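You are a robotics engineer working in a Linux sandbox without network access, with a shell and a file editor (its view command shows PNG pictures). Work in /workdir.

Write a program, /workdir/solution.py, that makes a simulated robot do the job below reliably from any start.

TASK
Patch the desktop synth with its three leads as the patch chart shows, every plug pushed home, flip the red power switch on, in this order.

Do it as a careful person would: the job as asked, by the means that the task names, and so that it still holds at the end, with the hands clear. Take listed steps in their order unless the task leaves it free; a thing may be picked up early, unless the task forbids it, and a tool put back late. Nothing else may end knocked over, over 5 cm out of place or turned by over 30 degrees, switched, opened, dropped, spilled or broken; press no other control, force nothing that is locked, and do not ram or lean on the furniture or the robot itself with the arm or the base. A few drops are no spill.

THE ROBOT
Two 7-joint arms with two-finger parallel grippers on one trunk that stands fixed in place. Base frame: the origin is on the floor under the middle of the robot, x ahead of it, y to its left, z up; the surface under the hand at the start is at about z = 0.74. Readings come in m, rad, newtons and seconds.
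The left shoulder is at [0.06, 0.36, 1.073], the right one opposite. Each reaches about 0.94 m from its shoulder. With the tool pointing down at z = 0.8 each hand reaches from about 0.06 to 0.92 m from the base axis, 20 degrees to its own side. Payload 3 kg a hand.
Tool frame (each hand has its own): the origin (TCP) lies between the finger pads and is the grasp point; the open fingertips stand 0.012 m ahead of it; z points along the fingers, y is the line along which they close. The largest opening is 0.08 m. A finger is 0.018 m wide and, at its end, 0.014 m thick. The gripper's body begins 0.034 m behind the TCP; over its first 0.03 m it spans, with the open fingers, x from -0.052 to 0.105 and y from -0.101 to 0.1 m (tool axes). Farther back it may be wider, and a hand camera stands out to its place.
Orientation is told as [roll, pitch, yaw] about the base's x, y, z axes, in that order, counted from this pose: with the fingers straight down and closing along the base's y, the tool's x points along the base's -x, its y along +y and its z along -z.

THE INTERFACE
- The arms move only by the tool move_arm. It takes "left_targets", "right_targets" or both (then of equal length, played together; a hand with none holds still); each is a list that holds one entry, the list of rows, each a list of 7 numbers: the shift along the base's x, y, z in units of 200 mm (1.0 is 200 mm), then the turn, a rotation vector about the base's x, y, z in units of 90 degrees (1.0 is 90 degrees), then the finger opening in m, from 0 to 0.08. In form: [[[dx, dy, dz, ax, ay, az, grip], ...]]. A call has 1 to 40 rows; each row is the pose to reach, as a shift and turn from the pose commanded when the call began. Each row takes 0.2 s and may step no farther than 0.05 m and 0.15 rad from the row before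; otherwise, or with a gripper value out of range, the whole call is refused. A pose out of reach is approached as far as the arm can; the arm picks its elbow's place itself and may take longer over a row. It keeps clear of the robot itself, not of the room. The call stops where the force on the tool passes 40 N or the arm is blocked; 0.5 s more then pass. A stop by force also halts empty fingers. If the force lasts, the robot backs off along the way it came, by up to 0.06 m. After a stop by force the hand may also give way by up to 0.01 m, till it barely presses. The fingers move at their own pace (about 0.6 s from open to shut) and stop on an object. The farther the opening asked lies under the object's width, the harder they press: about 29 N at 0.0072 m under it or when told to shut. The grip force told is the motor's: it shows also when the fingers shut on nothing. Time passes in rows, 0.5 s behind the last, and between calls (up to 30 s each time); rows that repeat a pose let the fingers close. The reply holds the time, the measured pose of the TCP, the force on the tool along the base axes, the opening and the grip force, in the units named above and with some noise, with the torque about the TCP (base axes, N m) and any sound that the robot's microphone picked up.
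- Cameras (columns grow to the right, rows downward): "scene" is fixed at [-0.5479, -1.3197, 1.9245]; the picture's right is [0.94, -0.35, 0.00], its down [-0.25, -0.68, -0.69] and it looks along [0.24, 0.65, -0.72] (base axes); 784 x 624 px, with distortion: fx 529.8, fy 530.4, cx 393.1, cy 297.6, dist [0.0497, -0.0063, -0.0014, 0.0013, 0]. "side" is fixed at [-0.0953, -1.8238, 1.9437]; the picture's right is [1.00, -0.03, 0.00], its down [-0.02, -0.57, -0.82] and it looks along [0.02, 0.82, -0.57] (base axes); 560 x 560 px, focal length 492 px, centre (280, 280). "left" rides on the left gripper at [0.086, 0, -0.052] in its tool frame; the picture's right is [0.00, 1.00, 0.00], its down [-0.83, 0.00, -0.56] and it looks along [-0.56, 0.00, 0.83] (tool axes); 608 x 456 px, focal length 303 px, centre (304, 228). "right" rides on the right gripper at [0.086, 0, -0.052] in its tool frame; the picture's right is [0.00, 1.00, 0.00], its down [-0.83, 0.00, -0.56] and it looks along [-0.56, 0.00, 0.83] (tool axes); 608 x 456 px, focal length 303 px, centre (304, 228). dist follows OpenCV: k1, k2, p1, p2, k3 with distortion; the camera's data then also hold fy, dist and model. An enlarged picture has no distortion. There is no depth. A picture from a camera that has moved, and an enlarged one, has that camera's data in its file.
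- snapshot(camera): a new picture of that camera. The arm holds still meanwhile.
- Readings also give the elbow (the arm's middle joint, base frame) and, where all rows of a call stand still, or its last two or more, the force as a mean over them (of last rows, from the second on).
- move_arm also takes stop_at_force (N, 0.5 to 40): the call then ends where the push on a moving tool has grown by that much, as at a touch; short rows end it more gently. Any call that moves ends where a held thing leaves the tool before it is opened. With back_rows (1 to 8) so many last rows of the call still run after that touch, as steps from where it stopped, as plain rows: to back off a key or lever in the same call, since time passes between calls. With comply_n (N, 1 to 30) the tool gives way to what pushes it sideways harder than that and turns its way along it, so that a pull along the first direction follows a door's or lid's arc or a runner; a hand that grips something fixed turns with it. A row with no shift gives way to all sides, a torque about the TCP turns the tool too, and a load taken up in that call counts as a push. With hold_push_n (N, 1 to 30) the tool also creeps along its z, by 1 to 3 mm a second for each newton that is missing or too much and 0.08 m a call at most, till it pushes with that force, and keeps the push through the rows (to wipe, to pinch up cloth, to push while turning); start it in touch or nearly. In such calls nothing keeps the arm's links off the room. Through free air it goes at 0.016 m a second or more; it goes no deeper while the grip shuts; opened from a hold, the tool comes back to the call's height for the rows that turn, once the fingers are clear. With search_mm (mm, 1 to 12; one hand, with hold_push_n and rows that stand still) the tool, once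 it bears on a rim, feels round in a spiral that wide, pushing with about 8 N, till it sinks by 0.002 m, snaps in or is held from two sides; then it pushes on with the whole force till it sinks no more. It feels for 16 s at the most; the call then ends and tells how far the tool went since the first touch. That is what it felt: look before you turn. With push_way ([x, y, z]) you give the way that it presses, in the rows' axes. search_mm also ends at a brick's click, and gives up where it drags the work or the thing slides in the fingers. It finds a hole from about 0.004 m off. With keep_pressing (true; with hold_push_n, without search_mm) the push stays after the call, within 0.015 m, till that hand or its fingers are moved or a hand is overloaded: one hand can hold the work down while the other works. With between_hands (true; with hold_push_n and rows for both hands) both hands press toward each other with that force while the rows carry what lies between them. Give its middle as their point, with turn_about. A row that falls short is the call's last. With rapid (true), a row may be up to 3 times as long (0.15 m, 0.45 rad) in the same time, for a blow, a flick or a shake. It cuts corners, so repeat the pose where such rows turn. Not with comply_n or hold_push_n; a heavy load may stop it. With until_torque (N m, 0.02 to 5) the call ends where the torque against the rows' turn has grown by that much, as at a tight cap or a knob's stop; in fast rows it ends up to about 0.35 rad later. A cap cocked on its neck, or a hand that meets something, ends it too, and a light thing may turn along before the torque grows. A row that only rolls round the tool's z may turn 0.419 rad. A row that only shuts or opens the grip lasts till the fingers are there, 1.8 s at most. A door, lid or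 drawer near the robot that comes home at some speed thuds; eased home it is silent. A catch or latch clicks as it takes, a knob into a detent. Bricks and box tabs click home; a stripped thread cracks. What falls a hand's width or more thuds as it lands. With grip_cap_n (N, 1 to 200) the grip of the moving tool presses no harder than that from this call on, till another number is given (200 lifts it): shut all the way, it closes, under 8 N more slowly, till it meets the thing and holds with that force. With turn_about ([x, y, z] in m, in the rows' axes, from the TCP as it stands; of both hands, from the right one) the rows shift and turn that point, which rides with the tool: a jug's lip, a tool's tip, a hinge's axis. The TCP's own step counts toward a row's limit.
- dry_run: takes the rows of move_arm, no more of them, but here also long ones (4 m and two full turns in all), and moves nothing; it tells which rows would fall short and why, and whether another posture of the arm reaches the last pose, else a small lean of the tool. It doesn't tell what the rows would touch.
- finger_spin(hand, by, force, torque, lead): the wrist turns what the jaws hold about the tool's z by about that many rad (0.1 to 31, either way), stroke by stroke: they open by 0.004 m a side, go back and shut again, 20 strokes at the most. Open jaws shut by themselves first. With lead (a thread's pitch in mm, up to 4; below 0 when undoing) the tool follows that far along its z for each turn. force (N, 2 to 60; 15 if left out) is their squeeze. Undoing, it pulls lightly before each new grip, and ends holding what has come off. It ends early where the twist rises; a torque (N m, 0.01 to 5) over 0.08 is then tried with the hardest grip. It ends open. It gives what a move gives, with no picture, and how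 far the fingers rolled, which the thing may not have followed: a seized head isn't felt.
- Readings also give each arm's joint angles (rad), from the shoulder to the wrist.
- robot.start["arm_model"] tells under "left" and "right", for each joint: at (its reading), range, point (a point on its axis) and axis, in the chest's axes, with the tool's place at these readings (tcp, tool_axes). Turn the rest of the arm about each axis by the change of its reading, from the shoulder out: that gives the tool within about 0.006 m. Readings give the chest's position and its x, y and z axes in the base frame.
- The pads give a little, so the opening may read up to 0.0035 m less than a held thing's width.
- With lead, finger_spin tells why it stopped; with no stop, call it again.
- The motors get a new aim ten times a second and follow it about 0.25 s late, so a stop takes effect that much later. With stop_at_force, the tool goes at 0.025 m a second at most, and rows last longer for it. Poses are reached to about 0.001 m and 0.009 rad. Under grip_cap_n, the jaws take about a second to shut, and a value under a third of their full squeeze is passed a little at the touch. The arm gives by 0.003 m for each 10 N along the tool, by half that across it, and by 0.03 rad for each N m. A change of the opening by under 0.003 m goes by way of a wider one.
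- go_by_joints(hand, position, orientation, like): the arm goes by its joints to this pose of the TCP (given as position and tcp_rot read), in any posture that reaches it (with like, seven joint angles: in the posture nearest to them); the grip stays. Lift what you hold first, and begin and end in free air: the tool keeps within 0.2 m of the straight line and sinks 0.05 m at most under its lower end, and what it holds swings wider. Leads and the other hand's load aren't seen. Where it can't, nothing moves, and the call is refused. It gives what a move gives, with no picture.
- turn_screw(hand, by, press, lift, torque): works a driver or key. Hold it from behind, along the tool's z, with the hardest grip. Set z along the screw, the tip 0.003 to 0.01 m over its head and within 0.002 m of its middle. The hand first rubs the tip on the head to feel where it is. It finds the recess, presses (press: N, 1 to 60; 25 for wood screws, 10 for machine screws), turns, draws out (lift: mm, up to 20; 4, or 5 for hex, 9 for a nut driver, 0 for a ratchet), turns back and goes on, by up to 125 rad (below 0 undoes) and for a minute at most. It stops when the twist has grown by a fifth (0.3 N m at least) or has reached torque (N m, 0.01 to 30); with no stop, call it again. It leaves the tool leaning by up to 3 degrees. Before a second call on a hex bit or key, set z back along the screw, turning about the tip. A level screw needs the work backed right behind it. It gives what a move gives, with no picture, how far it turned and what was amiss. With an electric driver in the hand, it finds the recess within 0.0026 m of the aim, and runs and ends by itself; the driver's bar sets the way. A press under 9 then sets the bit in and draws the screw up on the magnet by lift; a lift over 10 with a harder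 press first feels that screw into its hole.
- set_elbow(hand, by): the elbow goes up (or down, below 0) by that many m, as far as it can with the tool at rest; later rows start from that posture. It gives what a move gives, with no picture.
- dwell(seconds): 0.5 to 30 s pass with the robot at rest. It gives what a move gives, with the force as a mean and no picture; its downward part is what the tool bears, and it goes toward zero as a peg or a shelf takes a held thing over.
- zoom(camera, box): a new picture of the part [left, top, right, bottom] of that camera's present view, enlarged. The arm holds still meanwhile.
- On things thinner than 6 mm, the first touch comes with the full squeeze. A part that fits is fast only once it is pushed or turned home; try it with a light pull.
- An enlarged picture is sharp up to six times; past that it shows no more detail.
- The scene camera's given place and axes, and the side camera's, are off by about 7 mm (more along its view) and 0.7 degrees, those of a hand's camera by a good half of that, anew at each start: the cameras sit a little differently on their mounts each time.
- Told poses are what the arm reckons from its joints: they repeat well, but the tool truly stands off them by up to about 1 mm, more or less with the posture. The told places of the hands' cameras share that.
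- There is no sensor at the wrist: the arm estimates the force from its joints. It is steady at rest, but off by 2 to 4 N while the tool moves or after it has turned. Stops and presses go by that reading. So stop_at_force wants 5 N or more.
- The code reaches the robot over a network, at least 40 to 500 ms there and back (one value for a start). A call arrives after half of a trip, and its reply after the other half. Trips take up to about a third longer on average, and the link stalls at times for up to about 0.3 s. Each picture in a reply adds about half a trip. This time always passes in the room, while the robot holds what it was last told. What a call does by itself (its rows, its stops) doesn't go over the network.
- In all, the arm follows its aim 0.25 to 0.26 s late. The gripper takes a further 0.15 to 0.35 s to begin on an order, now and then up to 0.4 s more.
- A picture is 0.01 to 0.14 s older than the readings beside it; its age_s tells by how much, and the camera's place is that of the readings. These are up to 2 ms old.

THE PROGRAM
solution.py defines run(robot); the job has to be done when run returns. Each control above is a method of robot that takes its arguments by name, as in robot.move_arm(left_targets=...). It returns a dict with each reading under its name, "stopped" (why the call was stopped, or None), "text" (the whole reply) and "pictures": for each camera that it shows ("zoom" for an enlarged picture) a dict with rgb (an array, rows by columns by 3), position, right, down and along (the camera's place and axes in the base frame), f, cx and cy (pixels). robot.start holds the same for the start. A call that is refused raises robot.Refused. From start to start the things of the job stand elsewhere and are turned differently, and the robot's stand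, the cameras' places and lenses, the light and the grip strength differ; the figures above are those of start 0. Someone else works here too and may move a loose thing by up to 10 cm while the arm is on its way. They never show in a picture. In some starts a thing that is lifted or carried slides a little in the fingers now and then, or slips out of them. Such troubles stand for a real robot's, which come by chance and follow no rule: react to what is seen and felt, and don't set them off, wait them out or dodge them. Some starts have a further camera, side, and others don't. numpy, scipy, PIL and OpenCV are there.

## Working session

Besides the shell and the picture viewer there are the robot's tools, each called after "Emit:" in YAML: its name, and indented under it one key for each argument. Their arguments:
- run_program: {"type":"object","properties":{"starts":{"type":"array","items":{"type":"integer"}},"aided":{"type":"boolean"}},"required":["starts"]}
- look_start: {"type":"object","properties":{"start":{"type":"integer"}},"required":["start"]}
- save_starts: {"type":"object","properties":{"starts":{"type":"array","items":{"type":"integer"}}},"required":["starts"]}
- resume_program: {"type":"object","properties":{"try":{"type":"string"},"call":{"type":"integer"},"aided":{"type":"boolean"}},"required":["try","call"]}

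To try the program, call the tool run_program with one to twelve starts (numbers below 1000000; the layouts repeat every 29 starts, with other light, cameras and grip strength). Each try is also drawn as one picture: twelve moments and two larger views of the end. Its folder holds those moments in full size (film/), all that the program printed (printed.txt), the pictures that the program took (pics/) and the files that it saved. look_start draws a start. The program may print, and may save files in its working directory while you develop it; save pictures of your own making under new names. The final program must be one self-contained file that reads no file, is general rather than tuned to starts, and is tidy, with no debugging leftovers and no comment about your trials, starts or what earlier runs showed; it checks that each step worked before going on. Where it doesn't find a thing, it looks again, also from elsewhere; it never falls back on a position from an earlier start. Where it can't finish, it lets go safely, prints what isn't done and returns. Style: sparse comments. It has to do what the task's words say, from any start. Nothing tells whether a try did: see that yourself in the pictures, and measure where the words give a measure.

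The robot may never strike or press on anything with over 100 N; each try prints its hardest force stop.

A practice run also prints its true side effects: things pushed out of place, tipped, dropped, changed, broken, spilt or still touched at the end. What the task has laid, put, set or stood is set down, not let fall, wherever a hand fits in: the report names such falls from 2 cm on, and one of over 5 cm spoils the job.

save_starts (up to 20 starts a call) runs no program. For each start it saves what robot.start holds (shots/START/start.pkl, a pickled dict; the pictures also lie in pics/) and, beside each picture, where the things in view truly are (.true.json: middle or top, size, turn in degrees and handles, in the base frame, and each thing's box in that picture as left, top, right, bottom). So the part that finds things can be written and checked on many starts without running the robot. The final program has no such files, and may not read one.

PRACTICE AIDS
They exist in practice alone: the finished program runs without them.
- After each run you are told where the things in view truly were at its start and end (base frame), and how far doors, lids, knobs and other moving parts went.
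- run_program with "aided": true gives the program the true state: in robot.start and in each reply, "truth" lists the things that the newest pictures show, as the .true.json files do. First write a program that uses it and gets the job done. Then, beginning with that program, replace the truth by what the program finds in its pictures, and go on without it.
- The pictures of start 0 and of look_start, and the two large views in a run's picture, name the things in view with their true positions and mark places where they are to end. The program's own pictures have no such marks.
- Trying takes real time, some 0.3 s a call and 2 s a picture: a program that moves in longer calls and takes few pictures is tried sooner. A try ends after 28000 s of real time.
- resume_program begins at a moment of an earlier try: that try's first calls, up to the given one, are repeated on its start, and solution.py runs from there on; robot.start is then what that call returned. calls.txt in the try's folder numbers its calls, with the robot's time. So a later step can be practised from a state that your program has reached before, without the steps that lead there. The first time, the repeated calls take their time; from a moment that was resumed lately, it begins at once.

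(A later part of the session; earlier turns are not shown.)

```bash
cd /workdir && wc -l dev/*.py && cat dev/act.py
```

```text
   855 dev/act.py
   603 dev/act_008.py
   661 dev/act_009.py
   741 dev/act_012.py
   770 dev/act_013.py
   773 dev/act_015.py
   793 dev/act_018.py
   837 dev/act_022.py
    52 dev/base0.py
    22 dev/e1.py
    28 dev/e2.py
    16 dev/e3.py
    24 dev/e4.py
    61 dev/e5.py
    18 dev/e6.py
    28 dev/f1.py
     6 dev/f2.py
    13 dev/fault.py
  1773 dev/final_a.py
    17 dev/h1.py
    67 dev/hook.py
    26 dev/j1.py
    26 dev/j2.py
    27 dev/j3.py
    24 dev/j4.py
    16 dev/j5.py
     8 dev/j6.py
    31 dev/k1.py
    32 dev/k2.py
    21 dev/k3.py
    26 dev/k4.py
    20 dev/lib.py
    28 dev/m1.py
    48 dev/m2.py
    23 dev/m3.py
     2 dev/r.py
    18 dev/resume.py
   254 dev/rig.py
    99 dev/room.py
   570 dev/see.py
   459 dev/see_v1.py
    11 dev/stop.py
    25 dev/t1.py
    34 dev/t2.py
    23 dev/t3.py
    13 dev/t4.py
    15 dev/t5.py
    12 dev/t6.py
    18 dev/t7.py
    10 dev/t8.py
    16 dev/t9.py
 10093 total


GRIP_BACK = 0.011
TRAVEL_HEIGHT, HANG_HEIGHT = 0.22, 0.38
OVERVIEWS = ((0.56, 0.22), (0.47, 0.16), (0.62, 0.3))
GENTLY = {"step": 0.005, "angle": 0.06, "stop_at_force": 13}
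CREEP = {"step": 0.0015, "stop_at_force": 8}


class Setback(Exception):
    """A step didn't work."""


class Tangle(Exception):
    """A hand can't leave without dragging a lead along."""


class Grasp:
    """A way to take a plug or a stretch of cable off the bench."""

    def __init__(self, hand, rod, skew, lean, slack, by_pin=False):
        self.hand, self.rod, self.skew, self.lean = hand, rod, skew, lean
        self.is_plug = isinstance(rod, Plug)
        self.along, self.thickness = 0.0, CABLE
        if self.is_plug:
            self.along, self.thickness = ((BARREL + PIN) / 2, 2 * PIN_RADIUS) if by_pin else (-GRIP_BACK, 2 * BARREL_RADIUS)
        self.opening = self.thickness / abs(np.cos(skew)) + 0.021 * abs(np.tan(skew)) + slack
        self.pose = self.pose_at(rod.at(self.along), heading(rod.axis) + skew, rod.rise)
        self.risk = 0.0
        self.cost = (abs(np.sin(skew)) * 3 + (0.015 - slack) * 40 + 0.1 * (hand == "left")
                     + 2 * max(0, twist(hand, self.pose) - 0.7) + 10 * max(0, abs(stretch(hand, self.pose) - 0.74) - 0.21))

    def pose_at(self, spot, yaw, rise=0.0):
        fingertips = 0.012 * np.cos(self.lean) + 0.0095 * abs(np.sin(self.lean)) + (0.0007 if self.is_plug else 0.0002)
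        return hand_pose([*spot[:2], BENCH + fingertips + max(0, rise - 0.005)], yaw, self.lean)


class Lead:
    """What a view shows of a lead: its loose plugs and its cable."""

    def __init__(self, view, colour, seated, relief):
        self.view, self.colour = view, colour
        self.plugs = [plug for plug in find_plugs(view, colour, seated) if relief.is_open(plug.centre)][:2 - len(seated)]
        self.cable = [rod for rod in find_cable(view, colour) if relief.is_open(rod.centre)
                      and all(np.linalg.norm(rod.centre - plug.centre) > 0.035 for plug in self.plugs)]

    def side_of(self, plug):
        """1 if the lead curls round to this plug's left, else -1."""
        rest = [other.at(-0.1) for other in self.plugs if other is not plug] or [rod.centre for rod in self.cable + [plug]]
        return 1 if (np.mean(rest, axis=0) - plug.centre) @ np.cross(UP, plug.axis) > 0 else -1

    def plug_of(self, rod):
        """The plug that a part of the lead runs to."""
        return min(self.plugs, key=lambda plug: np.linalg.norm(plug.at(np.arange(0, -0.12, -0.004)) - rod.centre, axis=1).min())

    def parting(self, plug):
        """The way across this plug that leads off the other one, and whether the two lie too close for the fingers."""
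        across = np.cross(plug.axis, UP)
        for other in self.plugs:
            if other is not plug:
                offset = plug.centre - other.centre
                return across * np.sign(offset @ across), np.linalg.norm(offset) < 0.036
        return across * self.side_of(plug), False

    def is_covered(self, plug):
        """Whether lifting this plug might scoop up a cable."""
        return any(is_crossed(self.view, self.colour, Plug(plug.at(ahead) + rise * UP, plug.axis))
                   for ahead, rise in ((0, 0), (0.008, 0), (0.008, 0.012)))

    def underfoot(self, grasp):
        """The share of the fingertips that would come down on some lead."""
        tips = grasp.pose.to_base([[x, way * (grasp.opening / 2 + y), 0.012] for x in np.linspace(-0.009, 0.009, 7)
                                   for y in np.linspace(0, 0.014, 6) for way in (1, -1)])
        tips[:, 2] = BENCH + 0.003 + grasp.rod.rise
        return sum((self.view.sample(self.view.mask(colour), tips) > 0.5).mean() for colour in COLOURS)

    def is_shared(self, grasp):
        """Whether another lead would come between the jaws too."""
        mouth = grasp.pose.to_base([[0, y, 0.012] for y in np.arange(-grasp.opening / 2, grasp.opening / 2, 0.001)])
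        mouth[:, 2] = BENCH + BARREL_RADIUS + grasp.rod.rise
        return any(self.view.sample(self.view.mask(colour), mouth).sum() > 2 for colour in set(COLOURS) - {self.colour})


class Job:
    def __init__(self, robot):
        self.arms = Arms(robot)
        self.synth = self.chart = self.relief = self.views = None
        self.plugged = {}
        self.gaps = {}
        self.snapped = set()
        self.pushes = dict.fromkeys(JACKS, 0)
        self.pinches = {}
        self.held = None
        self.misses = []
        self.viewpoint = 0
        self.powered = False

    def work(self):
        self.attempt(self.study_chart)
        for hand in SIDE:
            self.attempt(self.calibrate, hand)
        for _ in range(24):
            jack, colour = self.open_patches()[0]
            if jack in self.plugged:
                self.attempt(self.press_home, jack, tries=5)
            else:
                self.attempt(self.patch, jack, colour, tries=8)
            if not self.open_patches():
                self.attempt(self.check_plugs)
            if not self.open_patches():
                self.attempt(self.switch_on)
                return

    def attempt(self, step, *arguments, tries=4):
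        self.misses = []
        for self.viewpoint in range(tries):
            try:
                return step(*arguments)
            except Setback:
                self.put_down()
                if self.viewpoint == tries - 1:
                    raise

    def patches(self):
        """Jacks and their colours. The lower row goes first, as the gripper needs the room above it."""
        order = ["LFO OUT", "AMP OUT", "OSC OUT", "FILTER OUT", "FILTER CUTOFF", "AMP IN", "FILTER IN", "LFO RATE", "OSC PITCH"]
        return [(jack, colour) for jack in order for colour in COLOURS if jack in self.chart[colour]]

    def open_patches(self):
        return [(jack, colour) for jack, colour in self.patches() if not self.is_home(jack)]

    def undone(self):
        if self.chart is None:
            return ["all three leads", "the power switch"]
        plugs = [f"the {colour} plug in {jack}" for jack, colour in self.open_patches()]
        return plugs + ["the power switch"] * (not self.powered)

    # Getting about

    def facing(self, place, yaw=0.0, lean=LEAN):
        return hand_pose(self.synth.to_base(place), heading(self.synth.R[:, 0]) + yaw, lean)

    def above(self, pose, height=TRAVEL_HEIGHT):
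        return pose.shifted(UP * max(0, BENCH + height - pose.p[2]))

    def fly(self, hand, pose, grip, then=(), settle=0):
        """Take one hand to a pose in free air, ready for the waypoints to follow, and the other out of its way."""
        arms, idle = self.arms, OTHER[hand]
        path = [self.above(arms.aim[hand]), pose]
        aside = [self.above(arms.aim[idle]), hand_pose([0.42, 0.55 * SIDE[idle], BENCH + 0.36])]
        arms.prepare(hand, [*path, *then])
        arms.grip[hand] = grip
        if not arms.move_together({hand: path, idle: aside}, settle=settle):
            raise Setback("the way is blocked")

    def lower(self, hand, pose, settle=0):
        if not self.arms.move(hand, pose, settle=settle, **GENTLY):
            raise Setback("the hand met something")

    def lookout(self, hand, viewpoint):
        x, y = OVERVIEWS[viewpoint % len(OVERVIEWS)]
        if len(self.plugged) >= len(COLOURS):
            x = np.clip(x + self.synth.p[0] - 0.77, 0.36, 0.62)
        return hand_pose([x, y * SIDE[hand], BENCH + 0.38], lean=-0.175)

    def clear_hands(self, viewpoint=0):
        arms = self.arms
        low = {hand: [self.above(pose)] for hand, pose in arms.aim.items() if pose.p[2] < BENCH + TRAVEL_HEIGHT - 0.01}
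        if low:
            arms.move_together(low, step=0.025)
        arms.grip = dict.fromkeys(SIDE, 0.08)
        lookouts = {hand: self.lookout(hand, viewpoint) for hand in SIDE}
        for hand in SIDE:
            arms.prepare(hand, [lookouts[hand]], gain=1.5)
        arrived = arms.move_together({hand: [lookouts[hand]] for hand in SIDE}, settle=2)
        for hand in sorted(SIDE, key=lambda hand: arms.aim[hand].p[1] * SIDE[hand]):
            if not arrived or np.abs(arms.joints(hand)[[2, 4]]).max() > 1.0:
                arms.go_by_joints(hand, lookouts[hand], arms.chain[hand].rest)
                arms.move(hand, lookouts[hand], settle=2)

    # Looking

    def survey(self):
        for viewpoint in range(self.viewpoint, self.viewpoint + len(OVERVIEWS)):
            self.clear_hands(viewpoint)
            self.views = [self.arms.look(hand) for hand in SIDE]
            if self.locate_synth(self.views):
                self.relief = Relief(self.views, self.synth, self.plugged)
                return
        raise Setback("the synth isn't in sight")

    def locate_synth(self, views):
        """Find the synth; tells whether its jacks confirm the place, in these views or in enlarged ones."""
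        guesses = list(guess_synth(views))
        if sum(sees_plug(view, self.synth, *plug) for view in views for plug in self.plugged.items()) > 5:
            guesses.insert(0, self.synth)
        if not guesses:
            return False
        panel = guesses[0].to_base(list(JACKS.values()))
        synth = confirm_guess(views, guesses, self.plugged) or confirm_guess(
            [self.arms.look_closely(view.hand, panel, 0.18) for view in views], guesses, self.plugged)
        self.synth = synth or self.synth
        return synth is not None

    def follow_synth(self, view, reach):
        """Update the synth's pose if the view confirms it."""
        synth, count = track_synth(view, self.synth, reach, self.plugged)
        if count:
            self.synth = track_synth(view, synth, 0.003, self.plugged)[0]
        return count > 0

    def study_chart(self):
        self.survey()
        hand = list(SIDE)[self.viewpoint % 2]
        place = [-0.05 - 0.03 * self.viewpoint, 0, 0.36]
        self.fly(hand, within_reach(hand, self.facing(place, lean=np.radians(25))), 0.08, settle=2)
        self.chart = read_chart(self.arms.look(hand), self.synth)
        if self.chart is None:
            raise Setback("the chart can't be read")

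    def calibrate(self, hand):
        if self.viewpoint:
            self.survey()
        side, back = SIDE[hand], 0.01 * self.viewpoint
        views = []
        for place, yaw, lean in (([-0.05, 0, 0.17], 0, 0), ([-0.07, 0.09 * side, 0.17], -0.6 * side, 0.4)):
            self.fly(hand, within_reach(hand, self.facing(np.subtract(place, [back, 0, 0]), yaw, lean)), 0.08, settle=3)
            views.append(self.arms.look(hand))
        if not sees_switch(views[-1], self.synth, 0.02):
            raise Setback("the synth has moved")
        low = self.facing([-0.07 - back, 0, 0.09])
        self.arms.move(hand, self.above(low, 0.17))
        self.lower(hand, low, settle=3)
        views.append(self.arms.look(hand))
        fit = calibrate(views, self.synth)
        if fit is None:
            raise Setback("the jacks don't show clearly")
        self.synth, self.arms.mount[hand] = fit

    def anchor(self, colour):
        return next((jack for jack, plug in self.plugged.items() if plug == colour), None)

    def spots_of(self, colour):
        grid = bench_grid(0.002, 0.004)
        spots = np.concatenate([grid[view.sample(view.mask(colour), grid) > 0.5] for view in self.views])
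        return spots[self.relief.is_open(spots)]

    def inspect(self, colour):
        spots = self.spots_of(colour)[::3]
        if len(spots) < 10:
            raise Setback(f"the {colour} lead isn't in sight")
        near = np.linalg.norm(spots[:, None] - spots, axis=2) < 0.2
        middle = spots[near[near.sum(1).argmax()]].mean(0)
        spots = spots[np.linalg.norm(spots - middle, axis=1) < (0.42 if self.anchor(colour) else 0.3)]
        seated = [seated_plug(self.synth, jack) for jack, plug in self.plugged.items() if plug == colour]
        leads = []
        for hand in sorted(SIDE, key=lambda hand: -SIDE[hand] * middle[1]):
            leads.append(Lead(self.arms.look_closely(hand, spots, 0.2), colour, seated, self.relief))
            if len(leads[-1].plugs) + len(seated) == 2:
                break
        lead = max(leads, key=lambda lead: len(lead.plugs))
        if seated and self.viewpoint:
            # An end that has slipped may hang on the other leads' loops.
            other = next(view for view in self.views if view.hand != lead.view.hand)
            for rod in lead.plugs + lead.cable:
                perch(lead.view, other, colour, rod)
        return lead

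    def check_plugs(self):
        """Measure from above which plugs are home; a doubtful one is looked at by both hands."""
        gaps, present = dict.fromkeys(self.plugged, np.inf), set()
        for hand in sorted(SIDE, key=lambda hand: -SIDE[hand] * self.synth.to_base([0, -0.08, 0])[1]):
            self.survey()
            place = [-0.07, 0.03 if hand == "left" else -0.05, 0.2]
            self.fly(hand, within_reach(hand, self.facing(place, lean=-0.1)), 0.08, settle=3)
            view = self.arms.look_closely(hand, self.synth.to_base([-0.02, 0, 0.055]), 0.18)
            self.follow_synth(view, 0.006)
            for jack, colour in self.plugged.items():
                gaps[jack] = min(gaps[jack], standing_out(view, self.synth, jack, colour))
                if gaps[jack] < PIN:
                    self.gaps[jack] = gaps[jack]
                if gaps[jack] < PIN or sees_plug(view, self.synth, jack, colour):
                    present.add(jack)
            if max(gaps.values(), default=0) < PIN and all(map(self.is_home, self.plugged)):
                break
        self.plugged = {jack: colour for jack, colour in self.plugged.items() if jack in present}

    def is_home(self, jack):
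        """A plug counts as home once it has snapped in, or shows no gap after several firm pushes."""
        if jack not in self.plugged:
            return False
        return self.gaps[jack] < 0.0025 if jack in self.snapped else self.gaps[jack] < 0.001 and self.pushes[jack] > 2
< truncated lines 346-620 >
                # The far plug follows a sideways pull only by half.
                moved = Plug(plug.centre + shift - apart * np.clip(shift @ apart / 2, 0, 0.08), plug.axis)
            if self.is_free(self.relief, grasp.hand, goal) and any(
                    self.is_free(relief, later.hand, later.pose) and 0.53 < stretch(later.hand, later.pose) < 0.96
                    and twist(later.hand, later.pose) < 0.85 for later in self.plug_grasps([moved], jack, [0], [0.015])):
                return cost, goal
        return None

    @staticmethod
    def is_free(relief, hand, pose):
        return reaches(hand, pose) and min(relief.clearance(pose, 0.025)) > -0.001

    def crowd(self, colour):
        """A map of where the other leads lie."""
        marks = np.zeros(self.relief.heights.shape, np.uint8)
        for other in set(COLOURS) - {colour}:
            marks[self.relief.cells(self.spots_of(other))] = 1
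        return cv2.dilate(marks, disc(8))

    def resting_place(self, grasp, colour, start):
        """A pose of this grasp on a clear part of the bench, with the plug turned toward the panel if possible."""
        anchor, crowd = self.anchor(colour), self.crowd(colour)
        here = self.synth.to_local(start.p)[1]
        middle, side = (JACKS[anchor][1], self.roomy_side(anchor)) if anchor else (np.clip(here, -0.15, 0.15), 0)
        options = []
        for back, aside, share in itertools.product((0.12, 0.15, 0.18), (-0.12, -0.09, -0.06, 0.06, 0.09, 0.12),
                                                    (1, 0.5, 0) if grasp.is_plug else (0,)):
            wanted = heading(self.synth.R[:, 0]) + 4 * aside * abs(side)
            yaw = yaw_of(start) + share * (wanted - heading(direction(yaw_of(start) - grasp.skew)))
            pose = grasp.pose_at(self.synth.to_base([-back - 0.04 * (1 - share), middle + aside, 0]), yaw)
            crowding = crowd[self.relief.cells(Rod(pose.p, direction(yaw - grasp.skew)).at(np.linspace(-0.03, 0.06, 10)))].mean()
            cost = abs(middle + aside - here) + back + 0.3 * crowding - 1.2 * aside * side + (aside * side < 0) - 0.2 * share
            options.append((cost + 2 * (not self.is_free(self.relief, grasp.hand, pose)) + 9 * (abs(yaw) > 2.8), pose))
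        return min(options, key=lambda option: option[0])[1]

    def way_to(self, goal, start):
        """Just above the leads: first back from the synth, then across."""
        start, inward = self.above(start, 0.11 if set(self.plugged) & set(INPUTS) else 0.055), self.synth.R[:, 0]
        return [start, start.shifted(inward * min(0, (goal.p - start.p) @ inward)), self.above(goal, start.p[2] - BENCH)]

    def put_down(self, goal=None):
        if self.held is None:
            return
        arms, hand = self.arms, self.held[0].hand
        if goal is None:
            goal = self.resting_place(*self.held, arms.aim[hand])
            self.misses.append((hand, goal))
        arms.ease(hand, *self.way_to(goal, arms.aim[hand]))
        goal = arms.aim[hand].shifted(UP * (goal.p[2] + 0.002 - arms.aim[hand].p[2]))
        if arms.move(hand, goal.shifted(0.016 * UP), **GENTLY):
            arms.move(hand, goal, **CREEP)
        self.let_go(hand)

    # Plugging in

    def bring(self, grasp, jack, lead):
        arms, hand = self.arms, grasp.hand
        way_out = self.way_out(grasp, lead)
        outward, approach = self.route(grasp, grasp.pose.shifted(sum(way_out)), jack, lead)
        self.pick(grasp, lead, outward + approach + [self.facing(JACKS[jack] + [-0.025, 0, 0.008], lean=grasp.lean)])
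        for shift in way_out:
            arms.ease(hand, arms.aim[hand].shifted(shift))
            self.check_hold()
        for waypoint in outward:
            self.check_haul(arms.ease(hand, waypoint))
        self.check_haul(arms.move(hand, *approach, step=0.01, angle=0.1, settle=2))

    def way_out(self, grasp, lead):
        """A plug that lies under a cable is first drawn back along the bench."""
        for distance in (0.05, 0.035, 0.02) if lead.is_covered(grasp.rod) else ():
            shifts = [0.004 * UP, -distance * direction(yaw_of(grasp.pose))]
            if self.is_free(self.relief, grasp.hand, grasp.pose.shifted(sum(shifts))):
                return shifts
        return []

    def route(self, grasp, start, jack, lead):
        """The way from the bench to the air before a jack: the part on which the lead may catch, and the rest."""
        hand, goal = grasp.hand, JACKS[jack][1]
        x, y, _ = self.synth.to_local(start.p)
        inward = self.synth.R[:, 0]
        arrival = self.facing([-0.1, goal, 0.15])
        if self.anchor(lead.colour):
            back = start.shifted(inward * np.clip(-0.09 - x, -0.04, 0))
            return [back.shifted(UP * 0.02), eased(hand, self.above(back, 0.14)), arrival], [arrival]
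        lifted = self.above(start, 0.055)
        back = eased(hand, lifted.shifted(inward * min(-0.01, -0.13 - x) + 0.018 * UP))
        landing = self.landing(jack, lead.side_of(grasp.rod))
        crossing = any(min(y, landing) < JACKS[other][1] < max(y, landing) for other in self.plugged)
        # Over other leads the free end has to hang clear.
        height = HANG_HEIGHT if crossing else 0.16
        over = [within_reach(hand, self.facing([-0.14, across, height], lean=CARRY_LEAN)) for across in (y, landing)]
        return [lifted, back, *over], [within_reach(hand, self.facing([-0.11, landing, min(height, 0.25)])), arrival]

    def landing(self, jack, side):
        """From where along the panel to come to a jack, so that the free end stays behind to its side."""
        for offset in (0.06, 0.04, 0.02) if self.plugged else (0.09,):
            place = JACKS[jack][1] + side * offset
            free_end = self.synth.to_base([[x, place + side * 0.09, 0] for x in np.arange(-0.18, -0.03, 0.02)])
            if side == self.roomy_side(jack) and not self.relief.height(free_end).any():
                return place
        return JACKS[jack][1]

    def measure(self, jack, watch, lift):
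        """The held plug as the other hand sees it from the side, or None."""
        arms, (grasp, colour) = self.arms, self.held
        hand, watcher = grasp.hand, OTHER[grasp.hand]
        hold = self.facing(JACKS[jack] + [-0.08, 0, 0.009 + lift], lean=grasp.lean)
        self.check_haul(arms.move_together({hand: [hold], watcher: [watch]}, settle=3, **GENTLY))
        self.follow_synth(arms.look(hand), 0.006)
        pose = arms.pose(hand)
        axis = pose.R @ [-np.cos(grasp.lean), 0, np.sin(grasp.lean)]
        guess = Plug(pose.p + GRIP_BACK * axis - 0.007 * UP, axis)
        theirs = track_synth(arms.look(watcher), self.synth, 0.006, self.plugged)[0]
        view = arms.look_closely(watcher, guess.at(0.01), 0.06)
        plug, score = fit_held_plug(view, colour, guess)
        if self.viewpoint < 4 and is_crossed(view, colour, plug):
            raise Setback(f"a cable hangs on the {colour} plug")
        disagreement = self.synth.to_base(JACKS[jack]) - theirs.to_base(JACKS[jack])
        trusted = score > 0.9 and np.linalg.norm(disagreement) < 0.004
        return Plug(plug.centre + UP * disagreement[2], plug.axis) if trusted else None

    def watch_pose(self, hand, jack):
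        """Where the other hand watches a jack from, and how far above the jack it then looks."""
        side = -SIDE[hand]
        for lift in np.arange(0.02, 0.16, 0.01):
            pose = self.facing(JACKS[jack] + [-0.09, 0.19 * side, 0.075 + lift], -side * np.pi / 2)
            if min(self.relief.clearance(pose, 0.08)) > 0.012:
                break
        return within_reach(OTHER[hand], pose), lift

    def confirm_synth(self, hand):
        """Make sure, with a plug in hand, that the synth still stands where it did."""
        arms, watcher, before = self.arms, OTHER[hand], self.synth
        view = arms.look(hand)
        landmarks = [sees_plug(view, self.synth, *plug) for plug in self.plugged.items()]
        if (any(landmarks) or sees_switch(view, self.synth, 0.012)) and self.follow_synth(view, 0.012):
            return
        side = SIDE[watcher]
        arms.move(watcher, within_reach(watcher, self.facing([-0.1, 0.34 * side, 0.36], -side, 0.4)), grip=0.08, settle=2)
        view = arms.look(watcher)
        if sees_switch(view, self.synth, 0.006):
            return
        if not self.locate_synth([view]):
            raise Setback("the synth isn't in sight")
        self.relief = Relief(self.views, self.synth, self.plugged)
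        if np.dot(gap(before, self.synth), [1, 0.15]) > 0.012:
            raise Setback("the synth has moved")

    def insert(self, grasp, jack, colour):
        arms, hand, watcher = self.arms, grasp.hand, OTHER[grasp.hand]
        self.confirm_synth(hand)
        watch, lift = self.watch_pose(hand, jack)
        arms.prepare(watcher, [self.above(watch), watch], gain=0.3)
        arms.move(watcher, self.above(watch), grip=0.08)
        for aside in (0, 0.002, -0.002):
            plug = self.measure(jack, watch, lift)
            if plug is None:
                continue
            mouth = self.mouth_pose(arms.pose(hand), plug, jack).shifted(aside * self.synth.R[:, 1])
            if self.enter(hand, jack, mouth):
                self.plugged[jack] = colour
                self.push(hand, jack, mouth.shifted(PIN * self.synth.R[:, 0]))
                return
        raise Setback(f"the {colour} plug doesn't go into {jack}")

    def mouth_pose(self, pose, plug, jack):
        """The hand's pose that sets the pin's tip squarely at the jack's mouth."""
        inward = self.synth.R[:, 0]
        relief = Relief(self.views, self.synth, set(self.plugged) - {jack})
        for depth, roll in itertools.product((PIN - 0.008, PIN / 2), np.radians([0, 12, -12, 22, -22])):
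            axes = turn(inward * roll) @ turn(np.cross(plug.axis, inward)) @ pose.R
            mouth = Pose(self.synth.to_base(JACKS[jack]) - axes @ pose.to_local(plug.tip), axes)
            if relief.clearance(mouth.shifted(depth * inward), 2 * BARREL_RADIUS)[0] > 0:
                return mouth
        raise Setback(f"no room for the hand at {jack}")

    def enter(self, hand, jack, mouth):
        arms, inward = self.arms, self.synth.R[:, 0]
        before = self.synth.to_base(JACKS[jack])
        self.check_haul(arms.move(hand, mouth.shifted(-0.008 * inward), settle=3, **GENTLY))
        arms.move(hand, mouth.shifted(-0.006 * inward), mouth.shifted(0.013 * inward), **CREEP)
        self.check_hold()
        self.follow_synth(arms.look(OTHER[hand]), 0.015)
        if (arms.pose(hand).p - mouth.p + before - self.synth.to_base(JACKS[jack])) @ inward > 0.007:
            return True
        self.check_haul(arms.move(hand, mouth.shifted(-0.012 * inward), step=0.005))
        return False

    def push(self, hand, jack, home):
        """Push a little farther each time, as the arm gives, till the plug snaps in; then leave it."""
        arms, inward = self.arms, self.synth.R[:, 0]
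        arms.heard, self.gaps[jack] = "", PIN / 4
        self.pushes[jack] += 1
        self.snapped.discard(jack)
        for _ in range(2):
            if arms.move(hand, home.shifted(-0.004 * inward), step=0.002, stop_at_force=10):
                break
            # A fresh grip lets a binding plug line itself up.
            arms.set_grip(hand, 0.018)
            arms.set_grip(hand, 0.0)
        for beyond in (0.0045, 0.007, 0.0095):
            arms.move(hand, home.shifted(beyond * inward), step=0.002, stop_at_force=16, settle=1)
            if "snap" in arms.heard:
                self.snapped.add(jack)
                self.gaps[jack] = 0
                break
        self.leave(hand)

    def leave(self, hand):
        arms = self.arms
        arms.move(hand, arms.pose(hand))
        self.held = None
        arms.set_grip(hand, 0.021)
        arms.ease(hand, arms.aim[hand].shifted(0.04 * UP - 0.014 * self.synth.R[:, 0]))
        self.withdraw(hand)

    def press_home(self, jack):
        """Take hold of a plug that stands out of its jack and push it in; if that keeps failing, pull it out."""
        self.check_plugs()
        if jack not in self.plugged or self.is_home(jack):
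            return
        plug, inward = seated_plug(self.synth, jack, self.gaps[jack]), self.synth.R[:, 0]
        mouth = self.mouth_pose(hand_pose(plug.at(-GRIP_BACK) + 0.007 * UP, heading(inward), LEAN), plug, jack)
        hold = mouth.shifted((PIN - self.gaps[jack]) * inward)
        hand = min(SIDE, key=lambda hand: stretch(hand, hold))
        self.clear_hands()
        self.fly(hand, self.above(hold.shifted(-0.02 * inward), 0.17), 0.021, [hold])
        self.lower(hand, hold.shifted(0.025 * UP), settle=2)
        self.lower(hand, hold)
        self.arms.set_grip(hand, 0.0)
        if self.pushes[jack] < 3:
            self.push(hand, jack, mouth.shifted(PIN * inward))
            return
        self.held = Grasp(hand, plug, 0, LEAN, 0.007), self.plugged[jack]
        self.arms.move(hand, mouth.shifted(-0.03 * inward), step=0.002, stop_at_force=20)
        self.pushes[jack] = 0
        if self.arms.reply["stopped"]:
            self.leave(hand)
        else:
            self.arms.ease(hand, mouth.shifted(-0.09 * inward))
            self.put_down()
        self.check_plugs()

    # Switching on

    def switch_on(self):
        """Press the far end of the rocker with shut fingers; the lamp behind it shows whether that worked."""
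        arms = self.arms
        self.survey()
        hand = min(SIDE, key=lambda hand: stretch(hand, self.over_switch(0)))
        self.fly(hand, self.over_switch(0.1), 0.08, [self.over_switch(0)], settle=3)
        if self.check_lamp(hand):
            return
        arms.set_grip(hand, 0.0)
        self.lower(hand, self.over_switch(0.04), settle=3)
        arms.heard = ""
        for height in np.arange(0.019, 0.008, -0.0015):
            if not arms.move(hand, self.over_switch(height), **CREEP) or "click" in arms.heard:
                break
        arms.move(hand, self.over_switch(0.05), step=0.01)
        arms.move(hand, self.over_switch(0.1), grip=0.08, settle=3)
        if not self.check_lamp(hand):
            raise Setback("the lamp stays dark")

    def over_switch(self, height):
        return self.facing(SWITCH + [0.012, 0, height], lean=0.4)

    def check_lamp(self, hand):
        view = self.arms.look_closely(hand, self.synth.to_base((SWITCH + LAMP) / 2), 0.06)
        if not sees_switch(view, self.synth, 0.006):
            raise Setback("the synth has moved")
        self.powered = lamp_is_lit(view, self.synth)
        return self.powered


def run(robot):
    job = Job(robot)
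    try:
        try:
            job.work()
        except (Setback, robot.Refused) as problem:
            print("Stopped:", problem)
            job.put_down()
        job.clear_hands()
    except Tangle as problem:
        print("Stopped:", problem)
    if job.undone():
        print("Not done:", ", ".join(job.undone()))
```

```bash
cd /workdir && cat dev/rig.py dev/hook.py dev/stop.py dev/resume.py dev/r.py mk.sh key.sh k2.sh ll.sh; ls; ls runs 2>/dev/null | tail -20
```

```text
TOOL_DOWN = np.diag([-1.0, 1.0, -1.0])
SHOULDER, WRIST = np.array([0.06, 0.36, 1.073]), np.array([0, 0, -0.207])
LEAN, CARRY_LEAN = np.radians([30, 10])
OTHER = {"left": "right", "right": "left"}
CAMERA = Pose([0.087, 0, -0.052], np.array([[0, 1, 0], [-0.827, 0, -0.562], [-0.562, 0, 0.827]]).T)


def hand_pose(position, yaw=0.0, lean=0.0, roll=0.0):
    """The fingers point down and `lean` toward `yaw`; the camera trails behind them."""
    return Pose(position, Rotation.from_euler("ZXY", [yaw, roll, -lean]).as_matrix() @ TOOL_DOWN)


def rotation_between(start, end):
    return Rotation.from_matrix(end.R @ start.R.T).as_rotvec()


def gap(start, end):
    return np.linalg.norm(end.p - start.p), np.linalg.norm(rotation_between(start, end))


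def between(start, end, share):
    return Pose(start.p + (end.p - start.p) * share, turn(rotation_between(start, end) * share) @ start.R)


def yaw_of(pose):
    return heading(np.cross(pose.R[:, 1], UP))


def arm_span(hand, pose):
    return pose.to_base(WRIST) - SHOULDER * [1, SIDE[hand], 1]


def stretch(hand, pose):
    """The share of the arm's comfortable reach that a pose takes."""
    x, y, z = arm_span(hand, pose)
    return np.hypot(np.hypot(x, y) - 0.088, z) / 0.705


def twist(hand, pose):
    """The share of the wrist's comfortable turn that a pose takes."""
    outward = SIDE[hand] * (yaw_of(pose) - heading(arm_span(hand, pose)))
    return max(outward / np.radians(100), abs(yaw_of(pose)) / np.radians(165))


def reaches(hand, pose):
    return stretch(hand, pose) < 1 and twist(hand, pose) < 1


def eased(hand, pose):
    """Near the shoulder a leaning hand cramps the wrist, so there it travels more upright."""
    return pose if stretch(hand, pose) > 0.75 else hand_pose(pose.p, yaw_of(pose), CARRY_LEAN)


def within_reach(hand, pose):
    while stretch(hand, pose) > 0.99 and pose.p[0] > 0.3:
        pose = pose.shifted([-0.005, 0, 0])
    return pose


class Chain:
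    """An arm's kinematics, to foresee the postures that a path leads it through."""

    def __init__(self, model, chest, side):
        self.side = side
        self.rest, self.range = np.array(model["at"]), np.array(model["range"])
        self.points, self.axes = np.add(model["point"], chest), [unit(np.array(axis)) for axis in model["axis"]]
        self.tool = Pose(np.add(model["tcp"], chest), np.transpose(model["tool_axes"]))

    def links(self, joints):
        """The tool's pose, a point on each joint's axis, and the axes."""
        link, points, axes = Pose(np.zeros(3), np.eye(3)), [], []
        for point, axis, rotation in zip(self.points, self.axes, turn(self.axes * (joints - self.rest)[:, None])):
            points.append(link.to_base(point))
            axes.append(link.R @ axis)
            link = Pose(link.to_base(point - rotation @ point), link.R @ rotation)
        return Pose(link.to_base(self.tool.p), link.R @ self.tool.R), points, axes

    def state(self, joints):
        """The tool's pose and the Jacobian."""
        tool, points, axes = self.links(joints)
        return tool, np.hstack([np.cross(axes, tool.p - points), axes]).T

    def toward(self, joints, target):
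        """The least change of the joints that brings the tool to a nearby pose, and how freely it moves there."""
        tool, jacobian = self.state(joints)
        error = np.r_[target.p - tool.p, rotation_between(tool, target)]
        square = jacobian @ jacobian.T + 1e-5 * np.eye(6)
        return joints + jacobian.T @ np.linalg.solve(square, error), np.sqrt(np.linalg.eigvalsh(square)[0])

    def housing(self, joints, target):
        """The middle line of the wrist's housing, which bulges toward the other arm, once the tool is at a pose."""
        start = self.links(joints)[0]
        for share in np.linspace(0.1, 1, 10):
            joints = self.toward(joints, between(start, target, share))[0]
        _, points, axes = self.links(joints)
        return points[5] - self.side * np.outer(np.linspace(-0.01, 0.09, 5), axes[5])

    def margins(self, joints):
        return np.minimum(joints - self.range[:, 0], self.range[:, 1] - joints)

    def strain(self, joints, path):
        """How near a path takes the arm to its joints' ends, a singular posture, a flipped wrist or a low elbow."""
        strains = []
        for target in path:
            joints, freedom = self.toward(joints, target)
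            strains.append(10 * np.maximum(0, 0.22 - self.margins(joints)).sum() + 30 * max(0, 0.06 - freedom)
                           + 0.5 * abs(joints[2]) + 0.3 * abs(joints[4]) + max(0, abs(joints[4]) - 1.0))
        return (max(strains) + np.mean(strains)) / 2

    def swing(self, joints, way):
        """The postures that follow as the elbow swings one way while the tool stays."""
        tool, postures = self.state(joints)[0], []
        drift = way * np.array([1, 0, -1, 0, 0.5, 0, 0])
        for _ in range(24):
            idle = np.linalg.svd(self.state(joints)[1])[2][-1]
            drift = idle * np.sign(idle @ drift)
            margin = self.margins(joints).min()
            joints = self.toward(self.toward(joints + 0.15 * drift, tool)[0], tool)[0]
            if self.margins(joints).min() < min(0.1, margin):
                break
            postures.append(joints)
        return postures[1::2]


class Arms:
    """Moves the hands to poses in the base frame and takes their pictures."""

    def __init__(self, robot):
        self.robot = robot
        self.reply = robot.start
        self.aim = {hand: self.pose(hand) for hand in SIDE}
        self.grip = {hand: min(0.08, self.width(hand)) for hand in SIDE}
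        self.mount = {hand: np.zeros(6) for hand in SIDE}
        chest = robot.start["chest position"]
        self.chain = {hand: Chain(robot.start["arm_model"][hand], chest, SIDE[hand]) for hand in SIDE}
        self.heard = ""
        self.snagged = False

    def pose(self, hand):
        axes = Rotation.from_euler("xyz", self.reply[hand + "_tcp_rot"]).as_matrix() @ TOOL_DOWN
        return Pose(self.reply[hand + "_position"], axes)

    def width(self, hand):
        return self.reply[hand + "_width"]

    def joints(self, hand):
        return np.array(self.reply[hand + "_joint angles"])

    def housing(self, hand, pose):
        return self.chain[hand].housing(self.joints(hand), pose)

    def prepare(self, hand, waypoints, gain=0.15):
        """In free air, swing the elbow to where it suits the path ahead."""
        chain, joints = self.chain[hand], self.joints(hand)
        path = [row[hand] for row in self.rows({hand: waypoints}, 0.03, 0.1)]
        best, least = [], chain.strain(joints, path) - gain
        for postures in (chain.swing(joints, way) for way in (1, -1) if least > 0.25):
            for count, posture in enumerate(postures, 1):
                strain = chain.strain(posture, path)
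                if strain < least:
                    best, least = postures[:count], strain
        pose = self.aim[hand]
        for posture in best[::-3][::-1]:
            self.go_by_joints(hand, pose, posture)

    def go_by_joints(self, hand, pose, posture):
        orientation = Rotation.from_matrix(pose.R @ TOOL_DOWN).as_euler("xyz")
        try:
            self.reply = self.robot.go_by_joints(hand=hand, position=pose.p.tolist(), orientation=orientation.tolist(),
                                                 like=posture.tolist())
        except self.robot.Refused:
            return
        self.take_bearings([hand])

    def rows(self, paths, step, angle):
        rows, starts = [], {hand: self.aim[hand] for hand in paths}
        for waypoints in zip(*paths.values()):
            ends = dict(zip(paths, waypoints))
            gaps = np.array([gap(starts[hand], ends[hand]) for hand in paths]) / [step, angle]
            count = int(np.ceil(gaps.max() - 1e-6))
            rows += [{hand: between(starts[hand], ends[hand], k / count) for hand in paths} for k in range(1, count + 1)]
            starts = ends
        return rows or [starts]

    def move_together(self, paths, step=0.04, angle=0.14, settle=0, **options):
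        """Follow each hand's waypoints; tells whether the hands got there."""
        rows = self.rows(paths, step, angle)
        rows += rows[-1:] * settle
        for first in range(0, len(rows), 40):
            batch = rows[first:first + 40]
            targets = {hand + "_targets": [[self.command(hand, row[hand]) for row in batch]] for hand in paths}
            self.aim.update(batch[-1])
            self.reply = self.robot.move_arm(**targets, **options)
            self.heard += "".join(line for line in self.reply["text"].splitlines() if line.startswith("heard"))
            if self.reply["stopped"] or "leant on" in self.reply["text"] or any(self.is_short(hand) for hand in paths):
                self.take_bearings(paths)
                return False
        if settle > 1:
            self.take_bearings(paths)
        return True

    def command(self, hand, pose):
        start = self.aim[hand]
        return np.r_[(pose.p - start.p) / 0.2, rotation_between(start, pose) / (np.pi / 2), self.grip[hand]].tolist()

    def is_short(self, hand):
        distance, angle = gap(self.pose(hand), self.aim[hand])
        return distance > 0.012 or angle > 0.08

    def take_bearings(self, hands):
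        self.aim.update({hand: self.pose(hand) for hand in hands})

    def move(self, hand, *waypoints, grip=None, **options):
        if grip is not None:
            self.grip[hand] = grip
        return self.move_together({hand: waypoints}, **options)

    def ease(self, hand, *waypoints, force=7):
        """Move slowly; give up, with a little slack, where the hand is held back twice at one place."""
        self.snagged, width = False, self.width(hand)
        for waypoint in waypoints:
            start, snags = self.aim[hand], []
            while not self.move(hand, waypoint, step=0.005, angle=0.06, stop_at_force=force):
                here = self.aim[hand]
                if not self.reply["stopped"] or self.width(hand) < width - 0.003:
                    return False
                self.move(hand, between(here, start, 0.015 / max(0.015, np.dot(gap(here, start), [1, 0.05]))), step=0.008)
                self.snagged = len(snags) > 3 or any(np.dot(gap(snag, here), [1, 0.05]) < 0.012 for snag in snags)
                if self.snagged:
                    return False
                snags.append(here)
        return True

    def set_grip(self, hand, opening, **options):
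        for _ in range(3):
            if self.move(hand, self.aim[hand], grip=opening, **options):
                return

    def look(self, hand):
        return View(self.robot.snapshot(camera=hand)["pictures"][hand], hand, self.mount[hand])

    def look_closely(self, hand, points, half_width):
        """An enlarged picture of at least this width that takes in all the points."""
        local = CAMERA.to_local(self.pose(hand).to_local(np.reshape(points, (-1, 3))))
        lens = self.robot.start["pictures"][hand]
        size, scale = np.array(lens["rgb"].shape[1::-1]), lens["f"] / local[:, 2].mean()
        pixels = size / 2 + lens["f"] * local[:, :2] / local[:, 2:]
        share = max(scale * half_width / size[0], *(np.ptp(pixels, axis=0) / 2 + 0.045 * scale) / size)
        half = size * np.clip(share, 1 / 12, 0.48)
        centre = np.clip((pixels.min(0) + pixels.max(0)) / 2, half, size - half)
        box = np.r_[centre - half, centre + half].round().astype(int).tolist()
        return View(self.robot.zoom(camera=hand, box=box)["pictures"]["zoom"], hand, self.mount[hand])


# ---- development hooks
import pickle as _pk, sys as _sys, traceback as _tb
np.set_printoptions(precision=1,suppress=True,linewidth=220)
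_log=open('log.txt','w',buffering=1)
def log(*a): print(*a,file=_log)
def _who():
    f=_sys._getframe(2); out=[]
    while f and len(out)<2:
        if f.f_code.co_name not in('move','move_together','call','look','look_closely','run','_run','<module>','main','set_grip','check_haul','ease','lower','w','<listcomp>','attempt','work','_run_code','_run_module_as_main'): out.append(f.f_code.co_name)
        f=f.f_back
    return '<'.join(out)
class _Spy:
    def __init__(s,r): s._r=r; s.start=r.start; s.Refused=r.Refused; s.n=0; s.last=r.start; s.truth=r.start.get('truth'); s.seen={}; s.job=None
    def __getattr__(s,name):
        def call(**kw):
            s.n+=1
            try: r=getattr(s._r,name)(**kw)
            except Exception as e: log('#',s.n,name,'REFUSED',e); raise
            s.truth=r.get('truth')
            if name in('snapshot','zoom'):
                P=list(r['pictures'].values())[0]; h=kw['camera']; J=s.job
                _pk.dump(dict(pic=P,hand=h,mount=J.arms.mount.get(h),synth=J.synth and (J.synth.p,J.synth.R),plugged=dict(J.plugged),who=_who(),reply={'truth':s.truth},last={k:v for k,v in s.last.items() if k not in('pictures','truth')}),open(f'p{s.n:03d}.pkl','wb'))
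                log(s.n,name,h,_who())
            elif 't' in r:
                s.last=r
                for h in [h for h in SIDE if h+'_targets' in kw or kw.get('hand')==h] or SIDE:
                    log(s.n,'t%.0f'%r['t'],_who(),h[0],np.array(r[h+'_position'])*1000,np.degrees(r[h+'_tcp_rot']),'F',r[h+'_ft_force'],'w%.1f'%(r[h+'_width']*1000))
                    log('    J',r[h+'_joint angles'])
                ex=[l[:150] for l in r['text'].split('\n') if not l.startswith(('left_','right_','chest','t:','left joints allow','right joints allow','head pan','stops so far','hardest press'))]
                if ex: log('#',s.n,_who(),'!!',ex)
            else: log(s.n,name,r['text'])
            for k in [c+' synth plug' for c in COLOURS]+['desktop synth','red power switch']:
                v=[(t['centre'],(t.get('yaw',-90)+270)%360-180,t.get('tilt',90)-90) for t in s.truth or [] if t['name']==k]
                if v and not all(x in s.seen.get(k,[]) for x in v): log('    T',k[:7],v); s.seen[k]=v
            return r
        return call
def _f(x):
    if isinstance(x,Grasp): return 'G(%s %s skew%.0f lean%.0f op%.0f c%.1f)'%(x.hand,_f(x.rod),np.degrees(x.skew),np.degrees(x.lean),x.opening*1000,x.cost)
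    S=SPY.job.synth
    if isinstance(x,Rod): a=x.axis@S.R; return '%s%s%.0f/%.0f'%(type(x).__name__[0],(S.to_local(x.centre)*1000).round().astype(int).tolist(),np.degrees(heading(a)),np.degrees(np.arcsin(a[2])))
    if isinstance(x,Lead): return '%s %s cable%d'%(x.colour,[_f(p) for p in x.plugs],len(x.cable))
    if isinstance(x,Pose): return '%s%.0f'%((S.to_local(x.p)*1000).round().astype(int).tolist(),np.degrees(yaw_of(x)-heading(S.R[:,0])))
    if isinstance(x,float): return '%.4f'%x
    if isinstance(x,(tuple,list)): return ' '.join(map(_f,x))
    return str(x)
def _wrap(o,n):
    g=getattr(o,n) if o else globals()[n]
    def w(*a,**k):
        r=g(*a,**k)
        if not r and n in('pinch','stray_lead','way_out'): return r
        log('#',SPY.n,'t%.0f'%SPY.last['t'],n,*[x for x in a if isinstance(x,str)],'->',_f(r)); return r
    setattr(o,n,w) if o else globals().__setitem__(n,w)
for _n in ('inspect','best_grasp','open_place','resting_place','landing','enter','pinch','stray_lead','way_out'): _wrap(Job,_n)
for _n in ('fit_held_plug','standing_out'): _wrap(None,_n)
def _si(self,m): Exception.__init__(self,m); log('#',SPY.n,'SETBACK',m,_who())
Setback.__init__=_si
_init=Job.__init__
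def _i(self,robot): _init(self,robot); robot.job=self
Job.__init__=_i
_run=run
def run(robot):
    global SPY
    SPY=_Spy(robot)
    try: _run(SPY)
    except Exception: log('#',_tb.format_exc()); raise


_b=Job.bring
def _stop(self,grasp,jack,lead):
    raise Tangle('end')
Job.bring=Job.fetch=_stop
_e=Arms.ease
def _ease(self,hand,*w,**k):
    if len(w)==2 and _sys._getframe(1).f_code.co_name=='free': self.look(OTHER[hand])
    return _e(self,hand,*w,**k)
Arms.ease=_ease

# ---- resume hook: RUN, START, UPTO, FIRST are set before
def run(robot):
    global SPY
    import glob,types
    st=_pk.load(open(f'/workdir/shots/{START%29}/start.pkl','rb'))
    SPY=_Spy(robot); SPY.start={**st,**{k:v for k,v in robot.start.items() if k!='pictures'}}; SPY.last=SPY.start; SPY.n=UPTO
    def study(J):
        J.chart=dict(yellow=('OSC OUT','FILTER IN'),green=('LFO OUT','FILTER CUTOFF'),purple=('FILTER OUT','AMP IN'))
        for f in sorted(glob.glob(f'/workdir/runs/{RUN}/p[0-9]*.pkl')):
            if int(f[-7:-4])>UPTO: break
            d=_pk.load(open(f,'rb')); J.arms.mount[d['hand']]=d['mount']
            if d['synth']: J.synth=Pose(*d['synth']); J.plugged=d['plugged']
        J.snapped=set(J.plugged); J.gaps=dict.fromkeys(J.plugged,0)
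        FIRST(J)
    Job.study_chart=study; Job.calibrate=lambda s,h:None
    try: _run(SPY)
    except Exception: log('#',_tb.format_exc()); raise
RUN,START,UPTO='024_start390',390,300
def FIRST(J): pass
cd /workdir; cat dev/see.py dev/rig.py dev/room.py dev/act.py $@ > solution.py; python -m py_compile solution.py
# key lines of runs
for r in "$@"; do echo "== $r"; grep '^#' runs/$r/log.txt | tr -s ' ' | sed -e 's/the force on the tool changed by as much as was asked.*/FSTOP/' -e 's/out of reach, approached as far as the arm can//' -e 's/(1 is at the shoulder)//' -e 's/^# //' | grep -vE 'enter .* True|landing|heard: snap..$|best_grasp -> G.* skew0 lean30 op28 c0.[0-2]|fit_held.* 1\.[1-9][0-9]*$' | awk '/standing_out/{s=s" "$NF; n=$1; next} {if(s){print n,"out",s; s=""} print} END{if(s)print n,"out",s}' | cut -c1-150; done
# only the unusual lines
for r in "$@"; do sh key.sh $r | grep -vE 'push<insert|switch_on.*click|inspect .* cable|best_grasp -> None|resting_place|open_place|best_grasp' | cut -c1-130; echo "fetches $(grep -c 'pick<fetch [lr]' runs/$r/log.txt) snaps $(grep -c 'heard.*snap' runs/$r/log.txt)"; done
# log slice: run first last [filter]
awk -v a=$2 -v b=$3 '/^[0-9]+ /{n=$1} n>=a&&n<=b&&!/^    J/' runs/$1/log.txt | grep -E "${4:-.}" | tr -s ' ' | cut -c1-170
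__pycache__
cg.py
dev
dg.py
ed.py
jl.sh
k2.sh
key.sh
ll.sh
mk.sh
mont.py
pics
runs
sh.py
shots
solution.py
start0
tr.py
v
024_start355
024_start357
024_start358
024_start377
024_start383
024_start390
025_start390
026_start15
026_start16
026_start17
026_start18
026_start19
026_start20
026_start21
026_start22
026_start23
026_start24
027_start20
027_start328
027_start49
```

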